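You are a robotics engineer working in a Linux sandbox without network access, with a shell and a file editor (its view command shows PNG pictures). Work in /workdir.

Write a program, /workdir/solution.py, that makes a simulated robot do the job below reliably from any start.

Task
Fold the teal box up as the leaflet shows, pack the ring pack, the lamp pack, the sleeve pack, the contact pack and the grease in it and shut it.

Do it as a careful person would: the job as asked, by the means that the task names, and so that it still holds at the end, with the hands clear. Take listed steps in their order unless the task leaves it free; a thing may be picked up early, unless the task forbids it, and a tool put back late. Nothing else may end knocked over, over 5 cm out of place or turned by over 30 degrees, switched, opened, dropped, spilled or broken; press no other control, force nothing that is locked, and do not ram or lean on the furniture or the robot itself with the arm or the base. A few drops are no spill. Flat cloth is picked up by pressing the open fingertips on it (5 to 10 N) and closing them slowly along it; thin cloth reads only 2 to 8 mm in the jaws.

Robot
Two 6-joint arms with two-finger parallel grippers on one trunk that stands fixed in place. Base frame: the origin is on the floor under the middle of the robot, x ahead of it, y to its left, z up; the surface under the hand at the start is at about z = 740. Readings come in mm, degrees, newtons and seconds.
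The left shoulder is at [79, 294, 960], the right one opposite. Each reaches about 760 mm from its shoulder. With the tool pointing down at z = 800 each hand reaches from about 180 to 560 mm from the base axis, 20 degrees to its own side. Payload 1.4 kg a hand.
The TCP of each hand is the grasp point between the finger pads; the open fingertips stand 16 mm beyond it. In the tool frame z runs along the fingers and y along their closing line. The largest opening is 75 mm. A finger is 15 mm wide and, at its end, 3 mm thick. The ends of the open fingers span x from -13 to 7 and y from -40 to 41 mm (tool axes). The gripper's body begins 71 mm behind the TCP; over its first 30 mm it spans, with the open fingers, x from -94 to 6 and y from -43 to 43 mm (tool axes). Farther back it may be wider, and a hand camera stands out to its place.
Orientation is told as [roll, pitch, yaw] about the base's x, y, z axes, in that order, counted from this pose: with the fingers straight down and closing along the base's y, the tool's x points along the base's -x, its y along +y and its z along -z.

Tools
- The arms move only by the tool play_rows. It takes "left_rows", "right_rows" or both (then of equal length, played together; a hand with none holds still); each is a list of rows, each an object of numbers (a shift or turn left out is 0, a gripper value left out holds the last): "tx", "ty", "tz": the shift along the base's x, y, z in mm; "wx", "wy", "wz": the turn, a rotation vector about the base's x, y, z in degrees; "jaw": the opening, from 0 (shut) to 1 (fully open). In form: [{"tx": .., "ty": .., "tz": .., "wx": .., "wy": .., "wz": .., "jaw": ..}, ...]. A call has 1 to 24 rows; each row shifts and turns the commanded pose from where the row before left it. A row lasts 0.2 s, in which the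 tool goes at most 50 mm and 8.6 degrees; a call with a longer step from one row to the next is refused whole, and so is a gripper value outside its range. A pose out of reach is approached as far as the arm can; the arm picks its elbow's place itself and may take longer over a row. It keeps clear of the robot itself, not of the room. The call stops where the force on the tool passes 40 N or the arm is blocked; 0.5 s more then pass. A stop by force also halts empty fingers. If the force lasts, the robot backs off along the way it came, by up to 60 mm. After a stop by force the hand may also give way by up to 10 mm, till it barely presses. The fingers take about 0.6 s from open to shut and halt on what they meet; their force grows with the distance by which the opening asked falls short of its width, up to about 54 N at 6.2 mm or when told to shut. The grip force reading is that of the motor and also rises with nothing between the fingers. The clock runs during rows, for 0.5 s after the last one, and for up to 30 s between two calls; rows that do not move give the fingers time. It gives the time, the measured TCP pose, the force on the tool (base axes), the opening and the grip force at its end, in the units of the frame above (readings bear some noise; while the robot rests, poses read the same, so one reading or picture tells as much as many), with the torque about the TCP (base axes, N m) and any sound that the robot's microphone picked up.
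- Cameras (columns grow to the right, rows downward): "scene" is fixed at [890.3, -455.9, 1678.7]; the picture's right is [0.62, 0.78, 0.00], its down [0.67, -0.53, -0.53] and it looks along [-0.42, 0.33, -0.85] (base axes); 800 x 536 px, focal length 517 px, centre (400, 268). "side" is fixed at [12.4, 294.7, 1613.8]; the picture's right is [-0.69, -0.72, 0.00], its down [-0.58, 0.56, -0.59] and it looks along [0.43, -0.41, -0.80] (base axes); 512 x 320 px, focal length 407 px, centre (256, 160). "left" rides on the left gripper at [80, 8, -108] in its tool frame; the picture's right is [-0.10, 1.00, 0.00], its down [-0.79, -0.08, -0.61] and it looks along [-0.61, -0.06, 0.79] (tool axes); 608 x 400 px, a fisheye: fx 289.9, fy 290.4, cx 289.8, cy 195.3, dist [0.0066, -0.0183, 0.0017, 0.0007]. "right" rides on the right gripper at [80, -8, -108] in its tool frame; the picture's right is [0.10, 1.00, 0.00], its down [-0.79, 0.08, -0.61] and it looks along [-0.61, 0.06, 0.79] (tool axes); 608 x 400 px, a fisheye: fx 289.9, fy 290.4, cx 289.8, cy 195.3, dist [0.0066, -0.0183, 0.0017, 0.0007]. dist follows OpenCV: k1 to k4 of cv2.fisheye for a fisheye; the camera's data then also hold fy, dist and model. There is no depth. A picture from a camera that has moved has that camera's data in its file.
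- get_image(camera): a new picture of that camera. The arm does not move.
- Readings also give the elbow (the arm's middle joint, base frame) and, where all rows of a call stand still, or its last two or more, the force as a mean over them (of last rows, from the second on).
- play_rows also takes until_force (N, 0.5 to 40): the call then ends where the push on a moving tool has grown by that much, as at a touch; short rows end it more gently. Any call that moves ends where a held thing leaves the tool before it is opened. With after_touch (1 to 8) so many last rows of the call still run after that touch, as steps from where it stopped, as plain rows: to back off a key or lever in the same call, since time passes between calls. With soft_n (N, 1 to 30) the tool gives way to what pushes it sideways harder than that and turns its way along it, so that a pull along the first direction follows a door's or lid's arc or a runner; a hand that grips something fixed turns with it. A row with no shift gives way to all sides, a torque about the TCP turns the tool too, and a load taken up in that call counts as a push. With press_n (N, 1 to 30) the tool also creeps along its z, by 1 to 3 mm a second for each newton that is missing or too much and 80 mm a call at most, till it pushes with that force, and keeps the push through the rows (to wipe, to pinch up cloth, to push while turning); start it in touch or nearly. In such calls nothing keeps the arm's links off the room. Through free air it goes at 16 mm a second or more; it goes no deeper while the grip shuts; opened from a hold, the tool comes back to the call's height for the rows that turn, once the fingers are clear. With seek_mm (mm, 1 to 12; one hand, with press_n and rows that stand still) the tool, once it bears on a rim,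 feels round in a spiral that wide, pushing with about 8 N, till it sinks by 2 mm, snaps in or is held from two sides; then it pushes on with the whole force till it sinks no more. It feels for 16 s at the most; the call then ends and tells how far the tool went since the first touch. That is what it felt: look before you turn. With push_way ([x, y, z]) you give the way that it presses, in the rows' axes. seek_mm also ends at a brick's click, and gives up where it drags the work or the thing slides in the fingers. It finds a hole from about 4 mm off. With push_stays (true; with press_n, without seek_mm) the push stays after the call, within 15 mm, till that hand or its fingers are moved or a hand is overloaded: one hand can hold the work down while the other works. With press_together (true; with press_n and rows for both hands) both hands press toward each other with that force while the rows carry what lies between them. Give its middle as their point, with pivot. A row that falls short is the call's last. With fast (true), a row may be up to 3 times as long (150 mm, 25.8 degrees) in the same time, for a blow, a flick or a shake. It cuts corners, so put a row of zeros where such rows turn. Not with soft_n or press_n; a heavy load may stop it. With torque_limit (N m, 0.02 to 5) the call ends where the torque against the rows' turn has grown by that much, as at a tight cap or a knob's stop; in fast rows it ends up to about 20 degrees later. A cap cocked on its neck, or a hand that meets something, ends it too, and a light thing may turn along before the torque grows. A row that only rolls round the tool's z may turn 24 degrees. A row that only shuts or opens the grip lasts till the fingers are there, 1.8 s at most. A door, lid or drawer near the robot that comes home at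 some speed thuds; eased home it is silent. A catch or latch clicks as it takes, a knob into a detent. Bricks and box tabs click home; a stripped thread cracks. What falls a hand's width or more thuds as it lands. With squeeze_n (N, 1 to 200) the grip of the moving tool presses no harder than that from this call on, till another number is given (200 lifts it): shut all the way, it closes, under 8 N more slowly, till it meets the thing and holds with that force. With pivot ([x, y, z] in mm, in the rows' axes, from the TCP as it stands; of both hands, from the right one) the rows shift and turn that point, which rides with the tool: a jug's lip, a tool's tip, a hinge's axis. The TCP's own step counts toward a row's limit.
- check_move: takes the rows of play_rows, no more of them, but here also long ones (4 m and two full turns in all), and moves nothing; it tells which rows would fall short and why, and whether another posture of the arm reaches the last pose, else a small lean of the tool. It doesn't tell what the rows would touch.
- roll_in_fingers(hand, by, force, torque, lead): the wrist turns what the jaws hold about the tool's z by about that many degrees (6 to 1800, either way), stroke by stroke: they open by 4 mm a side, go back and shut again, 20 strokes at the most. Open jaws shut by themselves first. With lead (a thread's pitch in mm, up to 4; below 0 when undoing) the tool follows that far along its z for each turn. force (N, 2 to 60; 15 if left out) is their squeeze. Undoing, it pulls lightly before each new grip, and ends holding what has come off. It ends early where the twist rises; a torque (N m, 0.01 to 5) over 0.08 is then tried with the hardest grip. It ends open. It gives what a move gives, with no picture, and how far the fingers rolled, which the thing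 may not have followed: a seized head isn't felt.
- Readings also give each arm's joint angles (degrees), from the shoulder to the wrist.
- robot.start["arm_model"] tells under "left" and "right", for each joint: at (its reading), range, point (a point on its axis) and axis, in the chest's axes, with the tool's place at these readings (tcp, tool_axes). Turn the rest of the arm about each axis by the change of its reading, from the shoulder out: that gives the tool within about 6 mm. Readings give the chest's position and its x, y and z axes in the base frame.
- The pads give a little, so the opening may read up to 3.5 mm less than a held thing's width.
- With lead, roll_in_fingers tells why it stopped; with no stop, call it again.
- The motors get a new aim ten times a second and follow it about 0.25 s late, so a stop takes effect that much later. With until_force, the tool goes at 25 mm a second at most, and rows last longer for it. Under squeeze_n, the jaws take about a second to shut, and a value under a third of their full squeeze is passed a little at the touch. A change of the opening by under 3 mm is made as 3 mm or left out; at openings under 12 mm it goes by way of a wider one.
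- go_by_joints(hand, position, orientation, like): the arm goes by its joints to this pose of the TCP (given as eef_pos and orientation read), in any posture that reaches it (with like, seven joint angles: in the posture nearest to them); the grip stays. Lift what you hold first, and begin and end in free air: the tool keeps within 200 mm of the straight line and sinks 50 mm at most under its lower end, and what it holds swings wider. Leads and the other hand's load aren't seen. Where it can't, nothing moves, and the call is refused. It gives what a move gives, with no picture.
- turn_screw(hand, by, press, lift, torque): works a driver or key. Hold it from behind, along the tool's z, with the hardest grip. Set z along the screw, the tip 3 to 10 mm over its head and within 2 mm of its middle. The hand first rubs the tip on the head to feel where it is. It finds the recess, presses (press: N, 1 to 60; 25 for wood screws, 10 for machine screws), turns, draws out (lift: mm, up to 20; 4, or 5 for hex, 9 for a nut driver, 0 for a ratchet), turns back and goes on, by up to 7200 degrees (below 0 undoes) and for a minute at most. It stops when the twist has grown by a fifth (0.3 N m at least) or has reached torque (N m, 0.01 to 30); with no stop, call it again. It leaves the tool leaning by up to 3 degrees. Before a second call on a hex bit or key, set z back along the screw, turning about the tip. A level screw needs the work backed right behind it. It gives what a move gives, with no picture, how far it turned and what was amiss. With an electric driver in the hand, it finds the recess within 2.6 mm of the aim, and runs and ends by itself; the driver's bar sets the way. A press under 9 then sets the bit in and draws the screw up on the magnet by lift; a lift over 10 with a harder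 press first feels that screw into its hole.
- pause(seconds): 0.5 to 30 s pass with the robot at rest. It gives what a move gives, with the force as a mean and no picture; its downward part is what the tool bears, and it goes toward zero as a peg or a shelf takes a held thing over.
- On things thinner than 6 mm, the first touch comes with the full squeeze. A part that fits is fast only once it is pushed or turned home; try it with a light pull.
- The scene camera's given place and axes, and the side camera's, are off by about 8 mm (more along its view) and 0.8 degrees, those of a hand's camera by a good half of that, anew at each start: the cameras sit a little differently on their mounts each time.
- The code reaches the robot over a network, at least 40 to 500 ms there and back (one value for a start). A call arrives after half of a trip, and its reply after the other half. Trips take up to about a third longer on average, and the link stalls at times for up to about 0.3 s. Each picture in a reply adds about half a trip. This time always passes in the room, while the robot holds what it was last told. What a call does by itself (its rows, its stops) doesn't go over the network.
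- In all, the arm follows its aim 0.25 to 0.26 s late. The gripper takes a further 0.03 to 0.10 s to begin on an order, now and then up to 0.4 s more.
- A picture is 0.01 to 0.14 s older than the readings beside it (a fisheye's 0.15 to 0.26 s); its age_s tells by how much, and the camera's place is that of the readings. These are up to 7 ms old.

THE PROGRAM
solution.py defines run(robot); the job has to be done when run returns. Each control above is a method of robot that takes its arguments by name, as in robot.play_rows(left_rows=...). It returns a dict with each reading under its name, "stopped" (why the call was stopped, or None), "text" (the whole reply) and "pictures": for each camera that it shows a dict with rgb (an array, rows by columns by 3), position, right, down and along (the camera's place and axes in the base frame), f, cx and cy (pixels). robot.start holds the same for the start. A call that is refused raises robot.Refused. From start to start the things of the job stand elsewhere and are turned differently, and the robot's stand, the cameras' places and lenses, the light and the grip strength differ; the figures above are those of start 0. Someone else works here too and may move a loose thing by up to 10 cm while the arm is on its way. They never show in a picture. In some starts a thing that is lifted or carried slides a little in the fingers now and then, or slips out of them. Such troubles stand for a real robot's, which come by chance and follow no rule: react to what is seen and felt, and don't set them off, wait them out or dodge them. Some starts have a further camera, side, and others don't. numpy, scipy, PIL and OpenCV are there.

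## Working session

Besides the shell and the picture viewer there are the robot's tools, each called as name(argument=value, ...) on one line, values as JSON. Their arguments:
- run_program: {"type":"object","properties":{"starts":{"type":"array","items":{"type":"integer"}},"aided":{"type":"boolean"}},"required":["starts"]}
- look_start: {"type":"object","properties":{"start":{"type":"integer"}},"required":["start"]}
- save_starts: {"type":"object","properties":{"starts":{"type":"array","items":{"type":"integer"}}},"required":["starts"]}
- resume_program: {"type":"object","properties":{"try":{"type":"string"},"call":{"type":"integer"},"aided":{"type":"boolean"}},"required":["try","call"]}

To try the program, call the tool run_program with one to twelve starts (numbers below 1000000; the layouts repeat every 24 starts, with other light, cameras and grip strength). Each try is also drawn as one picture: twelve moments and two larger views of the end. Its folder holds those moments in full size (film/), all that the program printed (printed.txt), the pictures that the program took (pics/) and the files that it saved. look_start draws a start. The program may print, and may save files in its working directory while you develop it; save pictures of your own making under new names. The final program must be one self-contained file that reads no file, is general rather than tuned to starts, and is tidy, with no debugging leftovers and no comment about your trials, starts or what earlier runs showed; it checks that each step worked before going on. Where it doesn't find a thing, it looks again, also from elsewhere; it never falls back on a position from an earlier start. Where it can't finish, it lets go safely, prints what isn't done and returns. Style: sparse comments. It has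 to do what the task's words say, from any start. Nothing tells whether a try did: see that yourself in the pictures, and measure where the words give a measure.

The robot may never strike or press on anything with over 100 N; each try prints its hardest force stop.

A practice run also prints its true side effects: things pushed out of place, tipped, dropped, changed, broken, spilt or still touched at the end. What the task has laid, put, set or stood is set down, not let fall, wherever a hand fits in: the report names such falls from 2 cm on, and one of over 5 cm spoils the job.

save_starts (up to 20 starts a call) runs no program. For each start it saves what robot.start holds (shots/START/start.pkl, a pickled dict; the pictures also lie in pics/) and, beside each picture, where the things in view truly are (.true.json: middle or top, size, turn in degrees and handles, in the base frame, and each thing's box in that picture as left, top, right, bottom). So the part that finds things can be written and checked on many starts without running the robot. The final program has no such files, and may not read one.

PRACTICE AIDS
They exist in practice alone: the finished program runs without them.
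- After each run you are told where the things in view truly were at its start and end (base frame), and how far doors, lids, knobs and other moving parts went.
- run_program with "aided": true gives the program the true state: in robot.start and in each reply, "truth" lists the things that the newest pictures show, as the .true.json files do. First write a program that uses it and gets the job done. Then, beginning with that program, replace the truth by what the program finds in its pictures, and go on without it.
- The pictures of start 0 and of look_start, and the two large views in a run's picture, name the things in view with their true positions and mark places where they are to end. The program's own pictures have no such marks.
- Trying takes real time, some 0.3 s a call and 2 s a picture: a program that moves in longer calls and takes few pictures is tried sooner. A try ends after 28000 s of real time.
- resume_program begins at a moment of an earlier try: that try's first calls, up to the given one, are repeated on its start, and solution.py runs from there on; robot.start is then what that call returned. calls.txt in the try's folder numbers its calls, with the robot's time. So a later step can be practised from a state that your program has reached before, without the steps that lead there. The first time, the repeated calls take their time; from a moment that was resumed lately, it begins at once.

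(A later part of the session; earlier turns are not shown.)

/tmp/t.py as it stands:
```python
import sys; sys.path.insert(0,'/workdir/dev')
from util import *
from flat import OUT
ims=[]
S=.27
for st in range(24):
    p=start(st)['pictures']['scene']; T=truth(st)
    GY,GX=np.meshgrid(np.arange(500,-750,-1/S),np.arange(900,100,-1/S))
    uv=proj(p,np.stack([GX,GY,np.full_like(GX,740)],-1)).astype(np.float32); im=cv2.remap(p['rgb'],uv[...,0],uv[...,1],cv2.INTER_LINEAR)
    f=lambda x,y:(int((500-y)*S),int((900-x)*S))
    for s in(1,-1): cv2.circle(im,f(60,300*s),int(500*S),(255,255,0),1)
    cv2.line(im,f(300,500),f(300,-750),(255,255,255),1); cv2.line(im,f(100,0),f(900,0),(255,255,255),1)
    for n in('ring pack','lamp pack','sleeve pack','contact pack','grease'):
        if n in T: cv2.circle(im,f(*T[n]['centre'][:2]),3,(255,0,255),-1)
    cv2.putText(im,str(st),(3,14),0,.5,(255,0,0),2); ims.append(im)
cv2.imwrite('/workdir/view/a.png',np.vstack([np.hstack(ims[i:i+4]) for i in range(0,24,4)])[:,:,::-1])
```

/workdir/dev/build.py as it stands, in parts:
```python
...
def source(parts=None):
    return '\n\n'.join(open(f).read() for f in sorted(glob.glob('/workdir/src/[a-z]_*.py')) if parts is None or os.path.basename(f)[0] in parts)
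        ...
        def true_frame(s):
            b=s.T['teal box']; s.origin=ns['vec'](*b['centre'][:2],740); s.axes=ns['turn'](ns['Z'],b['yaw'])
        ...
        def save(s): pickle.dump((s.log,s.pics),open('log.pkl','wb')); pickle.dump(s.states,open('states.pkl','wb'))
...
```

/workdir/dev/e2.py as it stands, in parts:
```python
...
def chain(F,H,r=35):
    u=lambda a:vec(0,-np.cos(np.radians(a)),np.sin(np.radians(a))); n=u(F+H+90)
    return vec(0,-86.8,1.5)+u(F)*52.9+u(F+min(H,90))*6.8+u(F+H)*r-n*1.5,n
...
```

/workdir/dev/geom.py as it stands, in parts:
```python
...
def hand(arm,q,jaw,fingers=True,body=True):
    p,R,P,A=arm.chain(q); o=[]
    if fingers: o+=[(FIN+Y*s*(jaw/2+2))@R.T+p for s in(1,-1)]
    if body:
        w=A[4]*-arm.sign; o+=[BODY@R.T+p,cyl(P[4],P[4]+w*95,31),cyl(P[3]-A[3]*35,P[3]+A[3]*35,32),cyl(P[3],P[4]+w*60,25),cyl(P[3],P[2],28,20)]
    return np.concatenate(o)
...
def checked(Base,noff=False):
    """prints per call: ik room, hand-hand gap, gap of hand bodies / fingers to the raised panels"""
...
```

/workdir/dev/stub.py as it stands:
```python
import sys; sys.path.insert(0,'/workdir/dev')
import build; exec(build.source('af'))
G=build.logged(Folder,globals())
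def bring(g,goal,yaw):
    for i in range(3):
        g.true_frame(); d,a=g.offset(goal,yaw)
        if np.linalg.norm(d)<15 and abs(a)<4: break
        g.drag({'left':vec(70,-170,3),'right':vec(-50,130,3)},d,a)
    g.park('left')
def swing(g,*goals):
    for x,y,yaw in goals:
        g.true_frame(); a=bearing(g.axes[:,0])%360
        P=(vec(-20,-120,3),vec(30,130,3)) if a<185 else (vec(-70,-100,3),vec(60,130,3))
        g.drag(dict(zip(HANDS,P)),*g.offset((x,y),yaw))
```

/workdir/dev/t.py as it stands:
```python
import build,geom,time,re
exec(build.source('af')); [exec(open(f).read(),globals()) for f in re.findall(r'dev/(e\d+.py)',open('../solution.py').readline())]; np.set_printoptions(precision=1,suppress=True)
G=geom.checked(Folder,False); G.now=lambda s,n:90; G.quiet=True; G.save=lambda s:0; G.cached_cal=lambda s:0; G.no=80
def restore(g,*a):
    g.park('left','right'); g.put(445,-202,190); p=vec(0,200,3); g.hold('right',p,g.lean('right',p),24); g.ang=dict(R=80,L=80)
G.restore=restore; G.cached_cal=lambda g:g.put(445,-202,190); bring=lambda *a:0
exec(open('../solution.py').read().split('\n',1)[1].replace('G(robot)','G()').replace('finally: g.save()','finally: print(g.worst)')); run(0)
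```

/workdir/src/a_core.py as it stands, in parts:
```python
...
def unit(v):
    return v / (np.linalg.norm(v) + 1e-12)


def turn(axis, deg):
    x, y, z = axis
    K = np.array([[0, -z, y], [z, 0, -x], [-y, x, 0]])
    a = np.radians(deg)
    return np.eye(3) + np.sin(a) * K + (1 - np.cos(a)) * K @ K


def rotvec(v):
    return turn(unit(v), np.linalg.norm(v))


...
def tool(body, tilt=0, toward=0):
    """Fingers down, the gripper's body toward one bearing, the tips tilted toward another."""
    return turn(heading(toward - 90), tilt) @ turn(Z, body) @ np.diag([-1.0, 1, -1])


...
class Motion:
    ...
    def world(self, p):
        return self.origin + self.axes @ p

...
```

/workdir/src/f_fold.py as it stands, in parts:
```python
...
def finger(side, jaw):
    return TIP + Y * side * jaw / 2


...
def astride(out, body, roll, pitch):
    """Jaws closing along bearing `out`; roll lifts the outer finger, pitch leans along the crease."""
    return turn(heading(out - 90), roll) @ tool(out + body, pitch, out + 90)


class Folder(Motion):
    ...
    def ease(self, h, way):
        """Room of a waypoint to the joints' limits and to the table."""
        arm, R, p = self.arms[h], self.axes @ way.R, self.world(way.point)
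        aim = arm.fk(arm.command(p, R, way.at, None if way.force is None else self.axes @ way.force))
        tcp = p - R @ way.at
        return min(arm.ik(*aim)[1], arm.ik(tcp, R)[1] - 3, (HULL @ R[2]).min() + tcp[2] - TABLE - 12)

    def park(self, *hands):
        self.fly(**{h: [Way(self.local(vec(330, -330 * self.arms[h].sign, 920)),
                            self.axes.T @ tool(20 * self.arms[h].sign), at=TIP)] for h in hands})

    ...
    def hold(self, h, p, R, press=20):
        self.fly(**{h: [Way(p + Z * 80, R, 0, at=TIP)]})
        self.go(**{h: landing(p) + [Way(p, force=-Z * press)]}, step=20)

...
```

```bash
cd /workdir/dev; cat > t2.py <<'E'
import build,pickle,sys
exec(build.source('a')); np.set_printoptions(precision=1,suppress=True,linewidth=200)
S=pickle.load(open(f'../runs/{sys.argv[1]}/states.pkl','rb')); h=sys.argv[2]; a=Arm(h)
for n in map(int,sys.argv[3:]):
    s=pickle.loads(S[n]); d=s['arms'][h]; q,room=a.ik(*d['aim']); print(n,'aim',q,'lag',np.round(q-d['q'],2).tolist(),'room',round(room))
E
python3 t2.py 045_start56 left 32 33 34 35; python3 t2.py 045_start104 left 37 38 39 40;  python3 t2.py 045_start80 left 45 46 47 48; python3 -c "
import pickle
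for n in (8,56,80,104): print(n,pickle.load(open(f'cache/cal{n}.pkl','rb'))['left'][:9].round(1))"
```

```text
32 aim [15.3 80.7 31.4 38.4 32.3 39.6] lag [0.06, -0.31, -0.41, 0.02, -0.31, 0.01] room 0
33 aim [16.7 89.7 21.7 37.3 33.  41.5] lag [0.12, -0.88, 0.15, -1.78, 0.01, 0.06] room -2
34 aim [19.4 90.6 21.9 30.8 34.5 45.2] lag [0.14, 0.62, -0.95, 0.47, 0.0, 0.11] room -2
35 aim [19.4 90.6 21.9 30.8 34.5 45.2] lag [0.12, 0.44, -0.45, 0.34, 0.03, 0.03] room -2
37 aim [16.5 81.5 30.6 37.2 33.  41.6] lag [0.11, -0.82, 1.26, -1.5, -0.18, 0.19] room 0
38 aim [17.8 90.2 21.6 36.  33.7 43.5] lag [0.31, -0.87, 0.0, -1.14, 0.3, 0.06] room -3
39 aim [20.7 91.1 21.6 30.2 35.6 47.1] lag [0.81, 2.18, -4.33, 1.73, 0.5, 0.02] room -3
40 aim [20.7 91.1 21.6 30.2 35.6 47.1] lag [0.36, 0.32, -0.44, -0.68, 0.44, 0.04] room -3
45 aim [16.1 80.  33.4 36.4 32.4 40.2] lag [0.01, -0.08, -0.25, -0.27, -0.16, 0.08] room 1
46 aim [17.4 88.6 24.5 35.  33.1 42.1] lag [0.13, 0.94, -1.81, 0.06, 0.34, -0.13] room -2
47 aim [20.1 91.9 21.6 30.9 35.  45.5] lag [0.72, -0.25, 0.0, -0.29, 0.26, 0.2] room -3
48 aim [20.1 91.9 21.6 30.9 35.  45.5] lag [0.58, -0.66, 0.0, -0.3, 0.37, -0.23] room -3
8 [-0.1 -0.2 -0.3 -4.   1.3 -0.1  0.3 -0.2  0.9]
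56 [-0.   0.4 -0.7 -4.3  1.3  0.1  1.6 -1.7  0.2]
80 [-0.   0.1 -0.4 -4.6  1.6  0.6  0.4 -0.5  0.8]
104 [-0.2  0.1 -0.3 -4.5  1.1 -0.6 -0.3  0.8  2.7]
```

```bash
cd /workdir/dev
cat >> e2.py <<'E'
def roll2(g,x=10):
    R=lambda roll,pitch=0:astride(270,-90,roll,pitch); A=lambda jaw:finger(-1,jaw); X0=X*x
    W=[]
    for F,H,roll,pitch,jaw,f in [(40,25,-45,-2,0,0),(52,32,-40,-5,0,0),(62,42,-33,-8,10,1),(71,52,-26,-12,35,1.5),(78,62,-20,-15,58,2),(83,75,-15,-20,58,2.5),(86,90,-12,-22,50,3)]:
        p,n=chain(F,H,38); W.append(Way(p+X0,R(roll,pitch),jaw,n*f,A(jaw)))
    g.go(left=[Way(chain(70,30)[0]+X0,R(-25,-12),20,at=A(20))]+W[:1],step=20)
    g.go(left=W[1:5],step=15); g.go(left=W[5:],step=15); W=[]
    for H,roll in [(105,-10),(120,-8),(135,-6)]:
        p,n=chain(88,H,38); jaw=p[1]+92; W.append(Way(p+X0,R(roll,-22),jaw,n*4,A(jaw)))
    g.go(left=W+[Way(force=n*4)]*2,step=12); W=[]
    for H in (150,165):
        p,n=chain(90,H,40); jaw=p[1]+91; W.append(Way(p+X0,R(-4,-22),jaw,-Z*2,A(jaw)))
    g.go(left=W+[Way()]*2,step=8)
    g.go(left=[Way(vec(x,-83,16),jaw=0,at=TIP)]*5,squeeze_n=200)
    g.go(left=[Way(jaw=50)]*5)
E
cat > ../solution.py <<'E'
exec(open('/workdir/dev/stub.py').read()); exec(open('/workdir/dev/e1.py').read()); exec(open('/workdir/dev/e2.py').read())
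def run(robot):
    g=G(robot); g.restore('044_start80',78)
    try:
        g.go(left=[Way(chain(90,55)[0]+X*10,jaw=50)]); roll2(g)
    except Trouble as e: print(e)
    finally: g.save()
E
```

```text
(no output)
```

resume_program(try="044_start80", call=78, aided=true)

```text
start 80: the program ran to its end; ended at 223 s after 8 calls; force stops 0; side effects: kitbox is still touched; kitbox inner is still touched; picture: runs/046_start80/film.png
truly, at the start (base frame, mm): teal box middle [505.0, 21.0, 741.0], turned 161.0 degrees; ring pack middle [612.0, 309.0, 750.0], turned -54.0 degrees; teal box inside top [505.0, 19.0, 743.0], turned 161.0 degrees; lamp pack middle [536.0, 373.0, 751.0], turned -38.0 degrees; sleeve pack middle [393.0, 244.0, 750.0], turned -137.0 degrees; contact pack middle [462.0, 310.0, 749.0], turned 155.0 degrees; grease middle [301.0, 219.0, 750.0], turned -89.0 degrees; teal box right back ear middle [347.0, -43.0, 741.0], turned to 0.0 degrees (shut 90.0, open 0.0); teal box right side middle [384.0, 63.0, 741.0], turned to 0.0 degrees (shut 90.0, open 0.0); teal box right lid wing middle [320.0, -152.0, 741.0], turned to 0.0 degrees (shut 90.0, open 0.0); teal box back wall middle [468.0, -86.0, 741.0], turned to -0.0 degrees (shut 90.0, open 0.0); teal box right front ear middle [422.0, 169.0, 741.0], turned to -0.0 degrees (shut 90.0, open 0.0); teal box lid middle [432.0, -188.0, 741.0], turned to 0.0 degrees (shut 90.0, open 0.0); green patch lead middle [287.0, 473.0, 743.0]; green patch plug middle [405.0, 439.0, 745.0], turned -78.0 degrees; teal box front wall middle [543.0, 128.0, 741.0], turned to -0.0 degrees (shut 90.0, open 0.0)
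truly, at the end (base frame, mm): teal box middle [436.0, -221.0, 741.0], turned -171.0 degrees; ring pack middle [612.0, 309.0, 750.0], turned -54.0 degrees; teal box inside top [436.0, -222.0, 743.0], turned -171.0 degrees; lamp pack middle [536.0, 373.0, 751.0], turned -38.0 degrees; sleeve pack middle [393.0, 244.0, 750.0], turned -137.0 degrees; contact pack middle [462.0, 310.0, 749.0], turned 155.0 degrees; grease middle [301.0, 219.0, 750.0], turned -89.0 degrees; teal box wall top middle [423.0, -141.0, 796.0], turned to 61.6 degrees (shut 90.0, open 0.0); teal box inner wall middle [428.0, -170.0, 802.0], turned to 14.9 degrees (shut 90.0, open 0.0); teal box back wall middle [454.0, -332.0, 741.0], turned to 0.0 degrees (shut 90.0, open 0.0); teal box front wall middle [422.0, -137.0, 768.0], turned to 93.4 degrees (shut 90.0, open 0.0); teal box right back ear middle [374.0, -322.0, 772.0], turned to 77.2 degrees (shut 90.0, open 0.0); teal box right front ear middle [346.0, -164.0, 772.0], turned to 115.4 degrees (shut 90.0, open 0.0); teal box left back ear middle [527.0, -296.0, 772.0], turned to 78.1 degrees (shut 90.0, open 0.0); teal box left front ear middle [503.0, -138.0, 772.0], turned to 115.4 degrees (shut 90.0, open 0.0); teal box right side middle [332.0, -238.0, 768.0], turned to 81.1 degrees (shut 90.0, open 0.0)
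truly, parts that move: teal box right back ear turns from 90 (shut) to 0 (open) degrees: 0 at the start, 0 to 77.4 on the way, 77.2 at the end; teal box right side turns from 90 (shut) to 0 (open) degrees: 0 at the start, 0 to 81.1 on the way, 81.1 at the end; teal box right lid wing turns from 90 (shut) to 0 (open) degrees: 0 at the start, 0 to 0 on the way, 0 at the end; teal box back wall turns from 90 (shut) to 0 (open) degrees: -0 at the start, -0.4 to -0 on the way, 0 at the end; teal box right front ear turns from 90 (shut) to 0 (open) degrees: -0 at the start, -0 to 124.8 on the way, 115.4 at the end; teal box lid turns from 90 (shut) to 0 (open) degrees: 0 at the start, 0 to 5 on the way, 5 at the end; teal box front wall turns from 90 (shut) to 0 (open) degrees: -0 at the start, -0 to 97.7 on the way, 93.4 at the end; teal box inner wall turns from 90 (shut) to 0 (open) degrees: 0.1 at the start, 0.1 to 15.1 on the way, 14.9 at the end
```

```bash
cd /workdir; cat runs/046_*/out.txt
```

```text
#79 go t=209 l[8 -57 78] e[-2 -4 -2] F[3 -7 1] o50/0 | 436,-221,189 F=94 I=6 LBe=78 LFe=106 RBe=77 RFe=106 R=74 T=39
#80 go t=211 l[11 -152 68] e[1 -5 -7] F[6 -3 2] o0/43 | 436,-221,189 F=53 I=2 L=74 RFe=76 T=24
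#81 go t=213 l[8 -61 91] e[-2 3 8] F[0 -1 1] o58/0 | 436,-221,189 F=87 I=5 LFe=92 RFe=93 R=72 T=34
#82 go t=215 l[7 -43 72] e[-3 3 13] F[0 0 6] o50/0 | 436,-221,189 F=95 I=11 LFe=111 RFe=112 R=76 T=48
#83 go t=217 l[4 -45 64] e[-6 8 34] F[0 3 11] o39/1 | 436,-221,189 F=94 I=15 LFe=115 RFe=116 R=78 T=56
#84 go t=219 l[3 -45 62] e[-7 23 46] F[2 0 8] o23/0 | 436,-221,189 LFe=116 RFe=117 R=80 T=59
#85 go t=221 l[2 -50 61] e[-8 33 45] F[5 -6 6] o0/41 | 436,-221,189 I=14 RFe=116 T=61
#86 go t=223 l[2 -70 58] e[-8 13 42] F[2 -2 9] o50/0 | 436,-221,189 F=93 I=15 LFe=115 RFe=115 R=81 T=62
```

```bash
cd /workdir/dev
cat > t3.py <<'E'
import build,geom,pickle
from scipy.spatial import cKDTree
exec(build.source('af')); exec(open('e1.py').read()); exec(open('e2.py').read()); np.set_printoptions(precision=0,suppress=True)
g=geom.checked(Folder)(); g.put(440,-210,190)
for h,x in pickle.load(open('cache/cal80.pkl','rb')).items(): g.arms[h].errors=x
def pts(h,w,jaw):
    a=g.arms[h]; R=g.axes@w.R; q=a.ik(g.world(w.point)-R@w.at,R)[0]; return geom.hand(a,q,jaw)
for x in (-10,20,45):
  Ls=[Way(chain(F,H,38)[0]+X*x,astride(270,-90,roll,p),j,at=finger(-1,j)) for F,H,roll,p,j in [(88,45,-21,-15,45),(90,90,-12,-20,50),(90,135,-6,-20,40),(90,175,-4,-20,14)]]
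  T=cKDTree(np.concatenate([pts('left',w,w.jaw) for w in Ls])); print('x',x,'left ease',[round(g.ease('left',w)) for w in Ls])
  for s in (1,-1):
    for body in (90,-90):
        o=[]
        for y,pitch in ((20,0),(20,-15),(40,-15),(40,-25)):
            w=Way(vec(101.5*s,y,28),astride(0,body,0,pitch),at=TIP,force=-Z*18); o.append((round(T.query(pts('right',w,3))[0].min()),round(g.ease('right',w))))
        print(' ',s,body,o)
E
python3 t3.py
```

```text
x -10 left ease [15, 1, -5, -4]
  1 90 [(1, 30), (11, 33), (30, 35), (55, 40)]
  1 -90 [(1, 30), (9, 25), (24, 20), (40, 13)]
  -1 90 [(7, 13), (7, 10), (15, 7), (33, 2)]
  -1 -90 [(1, 13), (1, 14), (13, 13), (31, 11)]
x 20 left ease [23, 9, 1, 2]
  1 90 [(1, 30), (10, 33), (19, 35), (40, 40)]
  1 -90 [(0, 30), (2, 25), (13, 20), (33, 13)]
  -1 90 [(34, 13), (37, 10), (40, 7), (55, 2)]
  -1 -90 [(3, 13), (20, 14), (25, 13), (38, 11)]
x 45 left ease [23, 14, 6, 7]
  1 90 [(2, 30), (2, 33), (14, 35), (26, 40)]
  1 -90 [(0, 30), (2, 25), (11, 20), (28, 13)]
  -1 90 [(55, 13), (62, 10), (64, 7), (74, 2)]
  -1 -90 [(7, 13), (35, 14), (46, 13), (56, 11)]
```

```bash
cd /workdir/dev; cat >> e2.py <<'E'
def side_grip(sig,y=35,r=28,pitch=-20):
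    S=turn(Y,90-sig); return Way(vec(101.5,y,1.5)+S@Z*r,S@astride(0,-90,0,pitch),at=TIP)
def front(g,x=22,press=16):
    w=side_grip(76); O=vec(-60,330,0); T=rotvec(unit(vec(-1,-.3,0))*4.5)
    g.fly(right=[Way(w.point-w.R[:,2]*70,w.R,45,at=TIP)]); g.go(right=[w],step=20)
    g.go(right=[Way(jaw=0)]*4,squeeze_n=200)
    g.go(right=[Way(O+T@(w.point-O),T@w.R)],step=8)
    R=lambda roll,pitch=0:astride(270,-90,roll,pitch); A=lambda jaw:finger(-1,jaw); X0=X*x
    g.fly(left=[Way(vec(x,-240,45),R(-58),0,at=TIP)])
    g.go(left=[Way(vec(x,-215,12)),Way(vec(x,-180,10))],step=15)
    g.go(right=[w,Way(force=-Z*press)],left=[Way(vec(x,-178,20))],step=8)
    g.true_frame()
    def ways(rows,r=33):
        return [Way(chain(F,H,r)[0]+X0,R(roll,pitch),jaw,chain(F,H)[1]*f,A(jaw)) for F,H,roll,pitch,jaw,f in rows]
    g.go(left=ways([(20,8,-56,0,0,1.5),(30,8,-52,0,0,1.5),(40,8,-48,0,0,1.5),(50,10,-44,-2,0,1.5),(62,12,-40,-5,0,1.5),(74,14,-34,-8,0,1.5)]),step=15)
    u=side_grip(92); u.force=-Z*press; g.go(right=[u,Way(force=u.force)],step=8)
    g.go(left=ways([(87,18,-28,-11,15,2),(90,32,-24,-14,30,3),(90,46,-21,-15,45,3.5),(90,60,-18,-16,58,3.5)],36),step=15); W=[]
    for H,roll in [(75,-15),(90,-12),(105,-10),(120,-8),(135,-6)]:
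        p,n=chain(90,H,38); jaw=p[1]+92; W.append(Way(p+X0,R(roll,-24),jaw,n*4,A(jaw)))
    g.go(left=W[:2]); g.go(left=W[2:]+[Way(force=n*4)]*2,step=12); W=[]
    for H in (150,165):
        p,n=chain(90,H,40); jaw=p[1]+91; W.append(Way(p+X0,R(-5,-24),jaw,-Z*2,A(jaw)))
    g.go(left=W+[Way()]*2,step=8)
    g.go(left=[Way(vec(x,-83,16),jaw=0,at=TIP)]*5,squeeze_n=200)
    g.go(left=[Way(jaw=50)]*5)
E
cat > ../solution.py <<'E'
exec(open('/workdir/dev/stub.py').read()); exec(open('/workdir/dev/e1.py').read()); exec(open('/workdir/dev/e2.py').read())
def run(robot):
    g=G(robot); g.restore('043_start80',61); g.ang=dict(R=80,L=80,RBe=80,LBe=80,RFe=80,LFe=80)
    try:
        g.true_frame(); g.go(left=[Way(vec(0,-250,60))],right=[Way(),Way(vec(0,62,100))]); front(g)
    except Trouble as e: print(e)
    finally: g.save()
E
sed -i "s/    g.park('left','right'); g.put(445,-202,190)/    [setattr(g.arms[h],'errors',x) for h,x in __import__('pickle').load(open('cache\/cal80.pkl','rb')).items()]; g.park('left','right'); g.put(438,-202,190)/" t.py; python3 t.py
```

```text
go  t=23 room 25 gap 999 body 13 ltable
[np.float64(9.342341536754219), np.float64(30.50951078735533), np.float64(13.308455660778009)]
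```

resume_program(try="043_start80", call=61, aided=true)

```text
start 80: the program ran to its end; ended at 203 s after 16 calls; force stops 0; side effects: kitbox inner is still touched; kitbox right side is still touched; picture: runs/047_start80/film.png
truly, at the start (base frame, mm): teal box middle [505.0, 21.0, 741.0], turned 161.0 degrees; ring pack middle [612.0, 309.0, 750.0], turned -54.0 degrees; teal box inside top [505.0, 19.0, 743.0], turned 161.0 degrees; lamp pack middle [536.0, 373.0, 751.0], turned -38.0 degrees; sleeve pack middle [393.0, 244.0, 750.0], turned -137.0 degrees; contact pack middle [462.0, 310.0, 749.0], turned 155.0 degrees; grease middle [301.0, 219.0, 750.0], turned -89.0 degrees; teal box right back ear middle [347.0, -43.0, 741.0], turned to 0.0 degrees (shut 90.0, open 0.0); teal box right side middle [384.0, 63.0, 741.0], turned to 0.0 degrees (shut 90.0, open 0.0); teal box right lid wing middle [320.0, -152.0, 741.0], turned to 0.0 degrees (shut 90.0, open 0.0); teal box back wall middle [468.0, -86.0, 741.0], turned to -0.0 degrees (shut 90.0, open 0.0); teal box right front ear middle [422.0, 169.0, 741.0], turned to -0.0 degrees (shut 90.0, open 0.0); teal box lid middle [432.0, -188.0, 741.0], turned to 0.0 degrees (shut 90.0, open 0.0); green patch lead middle [287.0, 473.0, 743.0]; green patch plug middle [405.0, 439.0, 745.0], turned -78.0 degrees; teal box front wall middle [543.0, 128.0, 741.0], turned to -0.0 degrees (shut 90.0, open 0.0)
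truly, at the end (base frame, mm): teal box middle [436.0, -203.0, 741.0], turned -171.0 degrees; ring pack middle [612.0, 309.0, 750.0], turned -54.0 degrees; teal box inside top [436.0, -205.0, 743.0], turned -171.0 degrees; lamp pack middle [536.0, 373.0, 751.0], turned -38.0 degrees; sleeve pack middle [393.0, 244.0, 750.0], turned -137.0 degrees; contact pack middle [462.0, 310.0, 749.0], turned 155.0 degrees; grease middle [301.0, 219.0, 750.0], turned -89.0 degrees; teal box wall top middle [422.0, -117.0, 795.0], turned to 81.7 degrees (shut 90.0, open 0.0); teal box inner wall middle [426.0, -143.0, 783.0], turned to 41.8 degrees (shut 90.0, open 0.0); teal box front wall middle [421.0, -116.0, 768.0], turned to 86.0 degrees (shut 90.0, open 0.0); teal box right side middle [336.0, -219.0, 768.0], turned to 90.8 degrees (shut 90.0, open 0.0); teal box right front ear middle [351.0, -132.0, 768.0], turned to 89.4 degrees (shut 90.0, open 0.0); teal box right back ear middle [378.0, -303.0, 768.0], turned to 77.4 degrees (shut 90.0, open 0.0); teal box left front ear middle [494.0, -109.0, 769.0], turned to 89.3 degrees (shut 90.0, open 0.0); teal box back wall middle [454.0, -315.0, 741.0], turned to 0.0 degrees (shut 90.0, open 0.0); teal box left side middle [536.0, -187.0, 768.0], turned to 88.9 degrees (shut 90.0, open 0.0)
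truly, parts that move: teal box right back ear turns from 90 (shut) to 0 (open) degrees: 0 at the start, 0 to 77.4 on the way, 77.4 at the end; teal box right side turns from 90 (shut) to 0 (open) degrees: 0 at the start, 0 to 90.8 on the way, 90.8 at the end; teal box right lid wing turns from 90 (shut) to 0 (open) degrees: 0 at the start, 0 to 0.2 on the way, 0.2 at the end; teal box back wall turns from 90 (shut) to 0 (open) degrees: -0 at the start, -0.2 to -0 on the way, 0 at the end; teal box right front ear turns from 90 (shut) to 0 (open) degrees: -0 at the start, -0 to 90.1 on the way, 89.4 at the end; teal box lid turns from 90 (shut) to 0 (open) degrees: 0 at the start, 0 to 4.6 on the way, 4.6 at the end; teal box front wall turns from 90 (shut) to 0 (open) degrees: -0 at the start, -0 to 90.5 on the way, 86 at the end; teal box inner wall turns from 90 (shut) to 0 (open) degrees: 0.1 at the start, 0.1 to 60.9 on the way, 41.8 at the end
```

```bash
cd /workdir; cat runs/047_*/out.txt
```

```text
#62 go t=170 l[0 -249 56] e[0 1 -4] F[-1 1 -1] o40/0 r[-1 60 97] e[-1 -2 -3] F[1 0 -3] o0/0 | 437,-201,190 LBe=78 L=72 RBe=77 RFe=72 R=72
#63 front t=173 r[124 59 93] e[0 0 0] F[-4 2 1] o45/0 | 437,-201,190 LFe=77
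#64 go t=174 r[105 36 31] e[-3 1 2] F[-4 0 0] o45/0 | 437,-201,190 
#65 go t=176 r[106 35 30] e[-3 0 2] F[1 0 1] o2/55 | 438,-202,190 R=76
#66 go t=178 r[109 39 52] e[2 1 -2] F[4 -3 -1] o2/55 | 434,-203,190 t5 z759 R=74
#67 front t=180 l[22 -239 46] e[0 1 1] F[-1 1 1] o0/42 | 434,-203,190 t5 z759 
#68 go t=182 l[23 -181 12] e[1 -1 2] F[0 -1 1] o0/43 | 434,-203,190 t5 z759 
#69 go t=185 l[23 -181 14] e[1 -3 -6] F[-1 0 -2] o0/42 r[112 35 28] e[4 0 -1] F[2 0 14] o2/55 | 435,-202,189 F=10 I=4 R=76 T=5
#70 go t=188 l[23 -108 90] e[1 -3 -2] F[3 -6 -1] o0/42 | 435,-202,189 F=70 I=6 LFe=82 RFe=83 T=8
#71 go t=191 r[101 36 29] e[0 1 -1] F[2 0 14] o2/55 | 435,-203,189 RFe=89 R=91 T=7
#72 go t=192 l[21 -47 85] e[-1 3 8] F[-3 2 4] o58/0 | 435,-203,189 F=90 I=14 LFe=101 L=73 RFe=90 T=36
#73 go t=194 l[21 -41 65] e[-1 1 9] F[1 -3 6] o51/0 | 435,-203,189 I=13 LFe=109 L=81 T=64
#74 go t=196 l[18 -47 47] e[-4 5 19] F[2 -1 6] o40/1 | 435,-203,189 LFe=105 L=92 T=88
#75 go t=198 l[18 -60 38] e[-4 8 22] F[2 -4 6] o23/3 | 436,-203,189 I=46 LFe=92 L=89 T=90
#76 go t=200 l[18 -77 36] e[-4 6 20] F[1 -2 6] o14/54 | 436,-203,189 I=61 LFe=90 L=90 T=98
#77 go t=202 l[17 -73 36] e[-5 10 20] F[1 -2 3] o50/0 | 436,-203,189 F=86 I=42 LFe=89 L=89 RFe=89 T=82
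```

```bash
cd /workdir/dev
cat > ../solution.py <<'E'
exec(open('/workdir/dev/stub.py').read()); exec(open('/workdir/dev/e1.py').read()); exec(open('/workdir/dev/e2.py').read())
def run(robot):
    g=G(robot); g.restore('047_start80',77); x=22
    try:
        R=astride(270,-90,-4,-24)
        g.go(left=[Way(vec(x,-70,36),R,52,at=TIP),Way(vec(x,-70,20),force=-Z*5),Way(vec(x,-70,8),force=-Z*7),Way(force=-Z*7),Way(force=-Z*7)],step=10)
        g.go(left=[Way(vec(x,-74,9),jaw=36),Way(vec(x,-78,9),jaw=24),Way()],step=10)
        g.go(left=[Way(vec(x,-83,9),jaw=0)]*5,squeeze_n=200)
        g.go(left=[Way(jaw=40)]*4)
        g.go(left=[Way(vec(x,-83,110))],right=[Way(),Way(jaw=35),Way(),Way(),Way(vec(101,60,110))])
        g.park('left')
    except Trouble as e: print(e)
    finally: g.save()
E
```

```text
(no output)
```

resume_program(try="047_start80", call=77, aided=true)

```text
start 80: the program ran to its end; ended at 217 s after 6 calls; force stops 0; side effects: none; picture: runs/048_start80/film.png
truly, at the start (base frame, mm): teal box middle [505.0, 21.0, 741.0], turned 161.0 degrees; ring pack middle [612.0, 309.0, 750.0], turned -54.0 degrees; teal box inside top [505.0, 19.0, 743.0], turned 161.0 degrees; lamp pack middle [536.0, 373.0, 751.0], turned -38.0 degrees; sleeve pack middle [393.0, 244.0, 750.0], turned -137.0 degrees; contact pack middle [462.0, 310.0, 749.0], turned 155.0 degrees; grease middle [301.0, 219.0, 750.0], turned -89.0 degrees; teal box right back ear middle [347.0, -43.0, 741.0], turned to 0.0 degrees (shut 90.0, open 0.0); teal box right side middle [384.0, 63.0, 741.0], turned to 0.0 degrees (shut 90.0, open 0.0); teal box right lid wing middle [320.0, -152.0, 741.0], turned to 0.0 degrees (shut 90.0, open 0.0);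 teal box back wall middle [468.0, -86.0, 741.0], turned to -0.0 degrees (shut 90.0, open 0.0); teal box right front ear middle [422.0, 169.0, 741.0], turned to -0.0 degrees (shut 90.0, open 0.0); teal box lid middle [432.0, -188.0, 741.0], turned to 0.0 degrees (shut 90.0, open 0.0); green patch lead middle [287.0, 473.0, 743.0]; green patch plug middle [405.0, 439.0, 745.0], turned -78.0 degrees; teal box front wall middle [543.0, 128.0, 741.0], turned to -0.0 degrees (shut 90.0, open 0.0)
truly, at the end (base frame, mm): teal box middle [435.0, -199.0, 742.0], turned -170.0 degrees; ring pack middle [612.0, 309.0, 750.0], turned -54.0 degrees; teal box inside top [435.0, -200.0, 743.0], turned -170.0 degrees; lamp pack middle [536.0, 373.0, 751.0], turned -38.0 degrees; sleeve pack middle [393.0, 244.0, 750.0], turned -137.0 degrees; contact pack middle [462.0, 310.0, 749.0], turned 155.0 degrees; grease middle [301.0, 219.0, 750.0], turned -89.0 degrees; teal box right back ear middle [378.0, -299.0, 768.0], turned to 77.3 degrees (shut 90.0, open 0.0); teal box right side middle [335.0, -215.0, 768.0], turned to 90.9 degrees (shut 90.0, open 0.0); teal box back wall middle [454.0, -310.0, 742.0], turned to -0.0 degrees (shut 90.0, open 0.0); teal box right front ear middle [350.0, -128.0, 768.0], turned to 89.6 degrees (shut 90.0, open 0.0); teal box wall top middle [421.0, -116.0, 796.0], turned to 69.7 degrees (shut 90.0, open 0.0); teal box inner wall middle [421.0, -120.0, 771.0], turned to 108.7 degrees (shut 90.0, open 0.0); teal box right lid wing middle [356.0, -439.0, 748.0], turned to 0.2 degrees (shut 90.0, open 0.0); teal box left back ear middle [522.0, -274.0, 769.0], turned to 78.2 degrees (shut 90.0, open 0.0); teal box front wall middle [420.0, -113.0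, 768.0], turned to 89.8 degrees (shut 90.0, open 0.0)
truly, parts that move: teal box right back ear turns from 90 (shut) to 0 (open) degrees: 0 at the start, 0 to 77.4 on the way, 77.3 at the end; teal box right side turns from 90 (shut) to 0 (open) degrees: 0 at the start, 0 to 91.2 on the way, 90.9 at the end; teal box right lid wing turns from 90 (shut) to 0 (open) degrees: 0 at the start, 0 to 0.2 on the way, 0.2 at the end; teal box back wall turns from 90 (shut) to 0 (open) degrees: -0 at the start, -0.2 to -0 on the way, -0 at the end; teal box right front ear turns from 90 (shut) to 0 (open) degrees: -0 at the start, -0 to 90.1 on the way, 89.6 at the end; teal box lid turns from 90 (shut) to 0 (open) degrees: 0 at the start, 0 to 4.6 on the way, 4.6 at the end; teal box front wall turns from 90 (shut) to 0 (open) degrees: -0 at the start, -0 to 90.5 on the way, 89.8 at the end; teal box inner wall turns from 90 (shut) to 0 (open) degrees: 0.1 at the start, 0.1 to 109.3 on the way, 108.7 at the end
```

```bash
cd /workdir; cat runs/048_*/out.txt
```

```text
#78 go t=206 l[23 -67 0] e[1 3 -8] F[1 -4 4] o53/1 | 436,-203,189 F=87 I=54 LFe=89 L=89 RBe=77 RFe=90 R=91 T=85
#79 go t=208 l[21 -75 2] e[-1 3 -7] F[-3 4 -2] o24/9 | 434,-199,190 F=89 I=72 LFe=90 T=90
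#80 go t=210 l[21 -83 3] e[-1 0 -6] F[-1 5 -2] o9/48 | 434,-198,190 F=90 I=109 T=71
#81 go t=212 l[22 -85 3] e[0 -2 -6] F[-2 2 0] o40/0 | 434,-198,190 T=70
#82 go t=214 l[21 -87 102] e[-1 -4 -8] F[2 -3 -2] o40/0 r[102 55 110] e[1 -5 0] F[0 -1 -3] o35/0 | 435,-199,190 
#83 park t=217 l[18 -540 177] e[-2 2 -3] F[4 0 -1] o40/0 | 435,-199,190 LBe=78
```

```bash
cd /workdir
python3 -c "
import pickle
log,_=pickle.load(open('runs/048_start80/log.pkl','rb'))
for r in log[1:]: print([ (k,v) for k,v in r.items() if 'sound' in k], [l for l in r['text'].split('\n') if 'sound' in l or 'click' in l or 'heard' in l])
print(log[3]['text']); print(log[-1]['truth'][0]); print([t for t in log[-2]['truth'] if 'inner' in t['name']])
from PIL import Image
Image.open('runs/048_start80/film.png').crop((0,600,1280,1000)).save('view/a.png')"; ls runs/048_start80/film
```

```text
[] []
[] []
[] []
[] []
[] []
[] []
time: 210.0
left_eef_pos: [399.9, -109.1, 759.3]
left_orientation: [-1.2, -21.3, 8.9]
left_ft_force: [2.1, -4.5, -1.9]
left_mean force: [2.66, -5.06, -1.59]
left_ft_torque: [1.25, 0.43, 0.33]
left_opening: 9.3
left_finger_force: 47.9
left_joint angles: [51.9, 65.6, 0.0, 53.3, 49.2, 107.9, 58.8]
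left_elbow: [221.0, 95.0, 1069.1]
right_eef_pos: [336.7, -256.9, 784.3]
right_orientation: [-0.7, -19.4, 96.4]
right_ft_force: [-0.2, 1.8, 14.3]
right_mean force: [-1.0, 0.92, 14.19]
right_ft_torque: [-0.17, -0.07, 0.07]
right_opening: 2.2
right_finger_force: 55.1
right_joint angles: [6.1, 18.0, 0.0, 131.7, 29.6, 70.6, -90.1]
right_elbow: [161.0, -288.9, 1211.0]
left joints allow a turn about the tool's z of: [40.0, -60.0]
chest position: [-0.1, 0.0, 960.1]
chest axes: [[1.0, 0.0, 0.0001], [0.0, 1.0, 0.0], [-0.0001, 0.0, 1.0]]
{'name': 'teal box', 'centre': [435.0, -199.0, 742.0], 'size': [203.0, 173.0, 3.0], 'yaw': -170.0, 'tilt': 0, 'foot_top_z': [740.0, 743.0]}
[{'name': 'teal box inner wall', 'centre': [421.0, -120.0, 771.0], 'handles': [[421.0, -121.0, 753.0]], 'moves': 'turns', 'axis': [0.99, 0.17, 0.0], 'pivot': [421.0, -119.0, 797.0], 'now': 108.7, 'shut_open': [90.0, 0.0]}]
00_166s.png
01_166s.png
02_176s.png
03_176s.png
04_188s.png
05_188s.png
06_199s.png
07_199s.png
08_210s.png
09_210s.png
10_217s.png
11_217s.png
```

View /workdir/view/a.png

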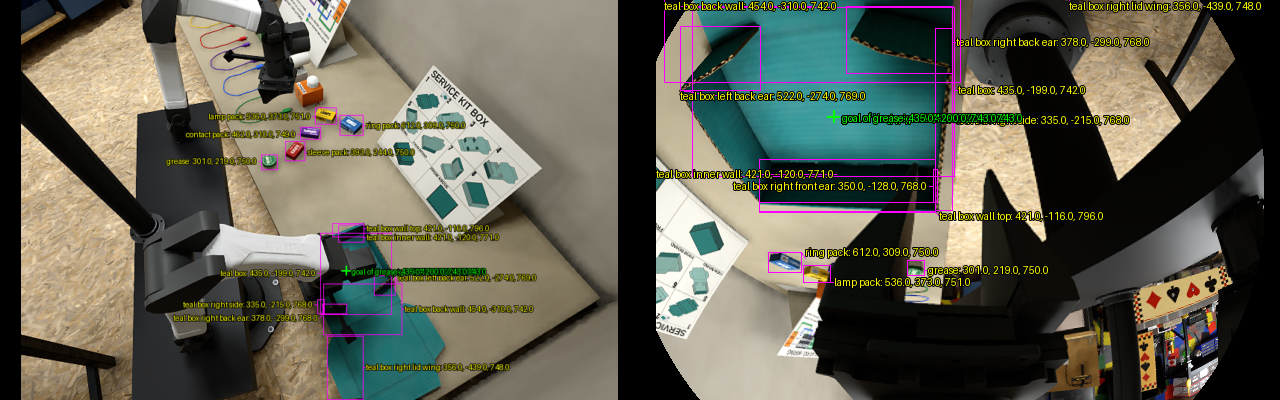

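```bash
cd /workdir/dev; cat > ../solution.py <<'E'
exec(open('/workdir/dev/stub.py').read()); exec(open('/workdir/dev/e1.py').read()); exec(open('/workdir/dev/e2.py').read())
def run(robot):
    g=G(robot); g.restore('048_start80',83); x=40
    try:
        g.true_frame(); R=astride(270,-90,-3,-24)
        g.fly(left=[Way(vec(x,-83,110),R,40,at=TIP)])
        g.go(left=[Way(vec(x,-83,16))],step=20)
        g.go(left=[Way(jaw=0)]*8,squeeze_n=200)
        for f in (10,20,28): g.go(left=[Way(force=-Z*f)]*3,step=10)
        g.go(left=[Way(),Way(jaw=40),Way(),Way(),Way(vec(x,-83,110))],step=20)
        p=vec(x,-83,58); g.hold('left',p,tool(100,14,120),10)
        for f in (18,26): g.go(left=[Way(force=-Z*f)]*3,step=10)
        g.go(left=[Way(),Way(p+Z*50)])
    except Trouble as e: print(e)
    finally: g.save()
E
python3 t.py
```

```text
run  t=10 room 4 gap 143 body 132 lR
go  t=12 room 6 gap 142 body 44 lR
go  t=19 room 15 gap 999 body 7 lRFe
go  t=21 room 16 gap 999 body 6 lRFe
go  t=24 room 4 gap 143 body 19 lRFe
hold  t=27 room -3 gap 144 body 143 lR
go  t=30 room -2 gap 136 body 60 lRFe
go  t=32 room 0 gap 137 body 33 lRFe
go  t=34 room 1 gap 142 body 18 lRFe
go  t=36 room -3 gap 138 body 43 lRFe
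[np.float64(-2.504229810636218), np.float64(135.69309663504612), np.float64(6.320894144201074)]
```

resume_program(try="048_start80", call=83, aided=true)

```text
start 80: the program ran to its end; ended at 246 s after 12 calls; force stops 0; side effects: none; picture: runs/049_start80/film.png
truly, at the start (base frame, mm): teal box middle [505.0, 21.0, 741.0], turned 161.0 degrees; ring pack middle [612.0, 309.0, 750.0], turned -54.0 degrees; teal box inside top [505.0, 19.0, 743.0], turned 161.0 degrees; lamp pack middle [536.0, 373.0, 751.0], turned -38.0 degrees; sleeve pack middle [393.0, 244.0, 750.0], turned -137.0 degrees; contact pack middle [462.0, 310.0, 749.0], turned 155.0 degrees; grease middle [301.0, 219.0, 750.0], turned -89.0 degrees; teal box right back ear middle [347.0, -43.0, 741.0], turned to 0.0 degrees (shut 90.0, open 0.0); teal box right side middle [384.0, 63.0, 741.0], turned to 0.0 degrees (shut 90.0, open 0.0); teal box right lid wing middle [320.0, -152.0, 741.0], turned to 0.0 degrees (shut 90.0, open 0.0); teal box back wall middle [468.0, -86.0, 741.0], turned to -0.0 degrees (shut 90.0, open 0.0); teal box right front ear middle [422.0, 169.0, 741.0], turned to -0.0 degrees (shut 90.0, open 0.0); teal box lid middle [432.0, -188.0, 741.0], turned to 0.0 degrees (shut 90.0, open 0.0); green patch lead middle [287.0, 473.0, 743.0]; green patch plug middle [405.0, 439.0, 745.0], turned -78.0 degrees; teal box front wall middle [543.0, 128.0, 741.0], turned to -0.0 degrees (shut 90.0, open 0.0)
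truly, at the end (base frame, mm): teal box middle [434.0, -198.0, 742.0], turned -171.0 degrees; ring pack middle [612.0, 309.0, 750.0], turned -54.0 degrees; teal box inside top [434.0, -200.0, 743.0], turned -171.0 degrees; lamp pack middle [536.0, 373.0, 751.0], turned -38.0 degrees; sleeve pack middle [393.0, 244.0, 750.0], turned -137.0 degrees; contact pack middle [462.0, 310.0, 749.0], turned 155.0 degrees; grease middle [301.0, 219.0, 750.0], turned -89.0 degrees; teal box wall top middle [421.0, -116.0, 795.0], turned to 80.3 degrees (shut 90.0, open 0.0); teal box right back ear middle [376.0, -298.0, 769.0], turned to 77.3 degrees (shut 90.0, open 0.0); teal box right front ear middle [349.0, -127.0, 769.0], turned to 89.6 degrees (shut 90.0, open 0.0); teal box inner wall middle [422.0, -119.0, 770.0], turned to 98.8 degrees (shut 90.0, open 0.0); teal box front wall middle [421.0, -112.0, 768.0], turned to 89.5 degrees (shut 90.0, open 0.0); teal box right side middle [333.0, -214.0, 768.0], turned to 88.7 degrees (shut 90.0, open 0.0); teal box back wall middle [452.0, -310.0, 742.0], turned to -0.8 degrees (shut 90.0, open 0.0); teal box left side middle [535.0, -182.0, 768.0], turned to 88.7 degrees (shut 90.0, open 0.0); teal box left back ear middle [521.0, -275.0, 769.0], turned to 78.2 degrees (shut 90.0, open 0.0)
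truly, parts that move: teal box right back ear turns from 90 (shut) to 0 (open) degrees: 0 at the start, 0 to 77.4 on the way, 77.3 at the end; teal box right side turns from 90 (shut) to 0 (open) degrees: 0 at the start, 0 to 91.2 on the way, 88.7 at the end; teal box right lid wing turns from 90 (shut) to 0 (open) degrees: 0 at the start, 0 to 0.2 on the way, 0.2 at the end; teal box back wall turns from 90 (shut) to 0 (open) degrees: -0 at the start, -2.8 to -0 on the way, -0.8 at the end; teal box right front ear turns from 90 (shut) to 0 (open) degrees: -0 at the start, -0 to 89.6 on the way, 89.6 at the end; teal box lid turns from 90 (shut) to 0 (open) degrees: 0 at the start, 0 to 0 on the way, 0 at the end; teal box front wall turns from 90 (shut) to 0 (open) degrees: -0 at the start, -0 to 89.9 on the way, 89.5 at the end; teal box wall top turns from 90 (shut) to 0 (open) degrees: 81.7 at the start, 69.7 to 90.1 on the way, 80.3 at the end
```

```bash
cd /workdir; cat runs/049_*/out.txt
```

```text
#84 run t=220 l[41 -81 113] e[1 2 3] F[4 -9 -2] o40/0 | 435,-199,190 F=90 I=109 LBe=78 RBe=77 RFe=90 R=91 T=70
#85 go t=222 l[40 -81 20] e[0 2 4] F[3 -9 1] o40/0 | 435,-199,190 L=89
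#86 go t=225 l[40 -80 20] e[0 3 4] F[0 -1 0] o9/55 | 434,-200,189 t3 z746 B=-3 L=88 T=71
#87 go t=227 l[40 -82 18] e[0 1 2] F[2 -1 11] o9/55 | 434,-200,189 t3 z746 T=72
#88 go t=229 l[41 -84 17] e[1 -1 1] F[2 -1 21] o9/55 | 434,-200,189 t3 z746 
#89 go t=231 l[41 -84 16] e[1 -1 0] F[2 -3 21] o9/55 | 434,-200,189 t3 z745 
#90 go t=235 l[42 -84 102] e[2 -1 -8] F[-1 -1 -3] o41/0 | 434,-198,189 B=-1 I=106 T=73
#91 hold t=237 l[44 -90 142] e[4 -7 4] F[0 2 1] o0/38 | 434,-198,189 
#92 go t=240 l[42 -83 52] e[2 0 -6] F[-4 6 8] o0/38 | 434,-198,189 I=101 L=89 R=89 T=78
#93 go t=242 l[41 -85 50] e[1 -2 -8] F[1 0 16] o0/38 | 434,-198,189 I=100 T=79
#94 go t=244 l[41 -86 49] e[1 -3 -9] F[3 -5 21] o0/37 | 434,-198,189 I=99 T=80
#95 go t=246 l[43 -92 93] e[3 -9 -15] F[2 -2 0] o0/38 | 434,-198,189 
```

```bash
cd /workdir; python3 -c "
import pickle,glob,re,collections
C=collections.Counter()
for f in sorted(glob.glob('runs/0[2-4]*/log.pkl')):
    try: log=pickle.load(open(f,'rb'))[0]
    except Exception: continue
    for r in log:
        if not isinstance(r,dict): continue
        for k in r: C[k]+=1
        for l in r.get('text','').split('\n'): C['L:'+re.sub(r'[-\d.]+','',l.split(':')[0])[:40]]+=1
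print(C)"; tail -3 runs/049_start80/calls.txt; python3 -c "
from PIL import Image
im=Image.open('/workdir/runs/049_start80/film.png'); im.crop((640,600,1280,1000)).resize((1280,800)).save('/workdir/view/a.png')"
```

```text
Counter({'stopped': 1301, 'text': 1301, 'time': 1301, 'left_eef_pos': 1301, 'left_orientation': 1301, 'left_ft_force': 1301, 'left_ft_torque': 1301, 'left_opening': 1301, 'left_finger_force': 1301, 'left_joint angles': 1301, 'left_elbow': 1301, 'right_eef_pos': 1301, 'right_orientation': 1301, 'right_ft_force': 1301, 'right_ft_torque': 1301, 'right_opening': 1301, 'right_finger_force': 1301, 'right_joint angles': 1301, 'right_elbow': 1301, 'chest position': 1301, 'chest axes': 1301, 'truth': 1301, 'L:time': 1301, 'L:left_eef_pos': 1301, 'L:left_orientation': 1301, 'L:left_ft_force': 1301, 'L:left_ft_torque': 1301, 'L:left_opening': 1301, 'L:left_finger_force': 1301, 'L:left_joint angles': 1301, 'L:left_elbow': 1301, 'L:right_eef_pos': 1301, 'L:right_orientation': 1301, 'L:right_ft_force': 1301, 'L:right_ft_torque': 1301, 'L:right_opening': 1301, 'L:right_finger_force': 1301, 'L:right_joint angles': 1301, 'L:right_elbow': 1301, 'L:chest position': 1301, 'L:chest axes': 1301, "right joints allow a turn about the tool's z of": 890, 'L:right joints allow a turn about the tool': 890, "left joints allow a turn about the tool's z of": 595, "L:left joints allow a turn about the tool'": 595, 'left_mean force': 109, 'right_mean force': 109, 'L:left_mean force': 109, 'L:right_mean force': 109, 'arm_model': 54, 'left hand out of reach, approached as far as the arm can': 10, 'L:left hand out of reach, approached as fa': 10, 'stops so far': 9, 'L:stops so far': 9, 'L:stopped in row  (right hand)': 7, 'stopped in row 2 (right hand)': 4, 'L:stopped in row  (left hand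)': 3, 'right hand out of reach, approached as far as the arm can': 2, 'L:right hand out of reach, approached as f': 2, 'stopped in row 12 (left hand)': 2, 'stopped in row 5 (right hand)': 1, 'stopped in row 4 (right hand)': 1, 'stopped in row 3 (right hand)': 1, 'stopped in row 9 (left hand)': 1})
93 242.1 s play_rows
94 243.9 s play_rows
95 245.7 s play_rows
```

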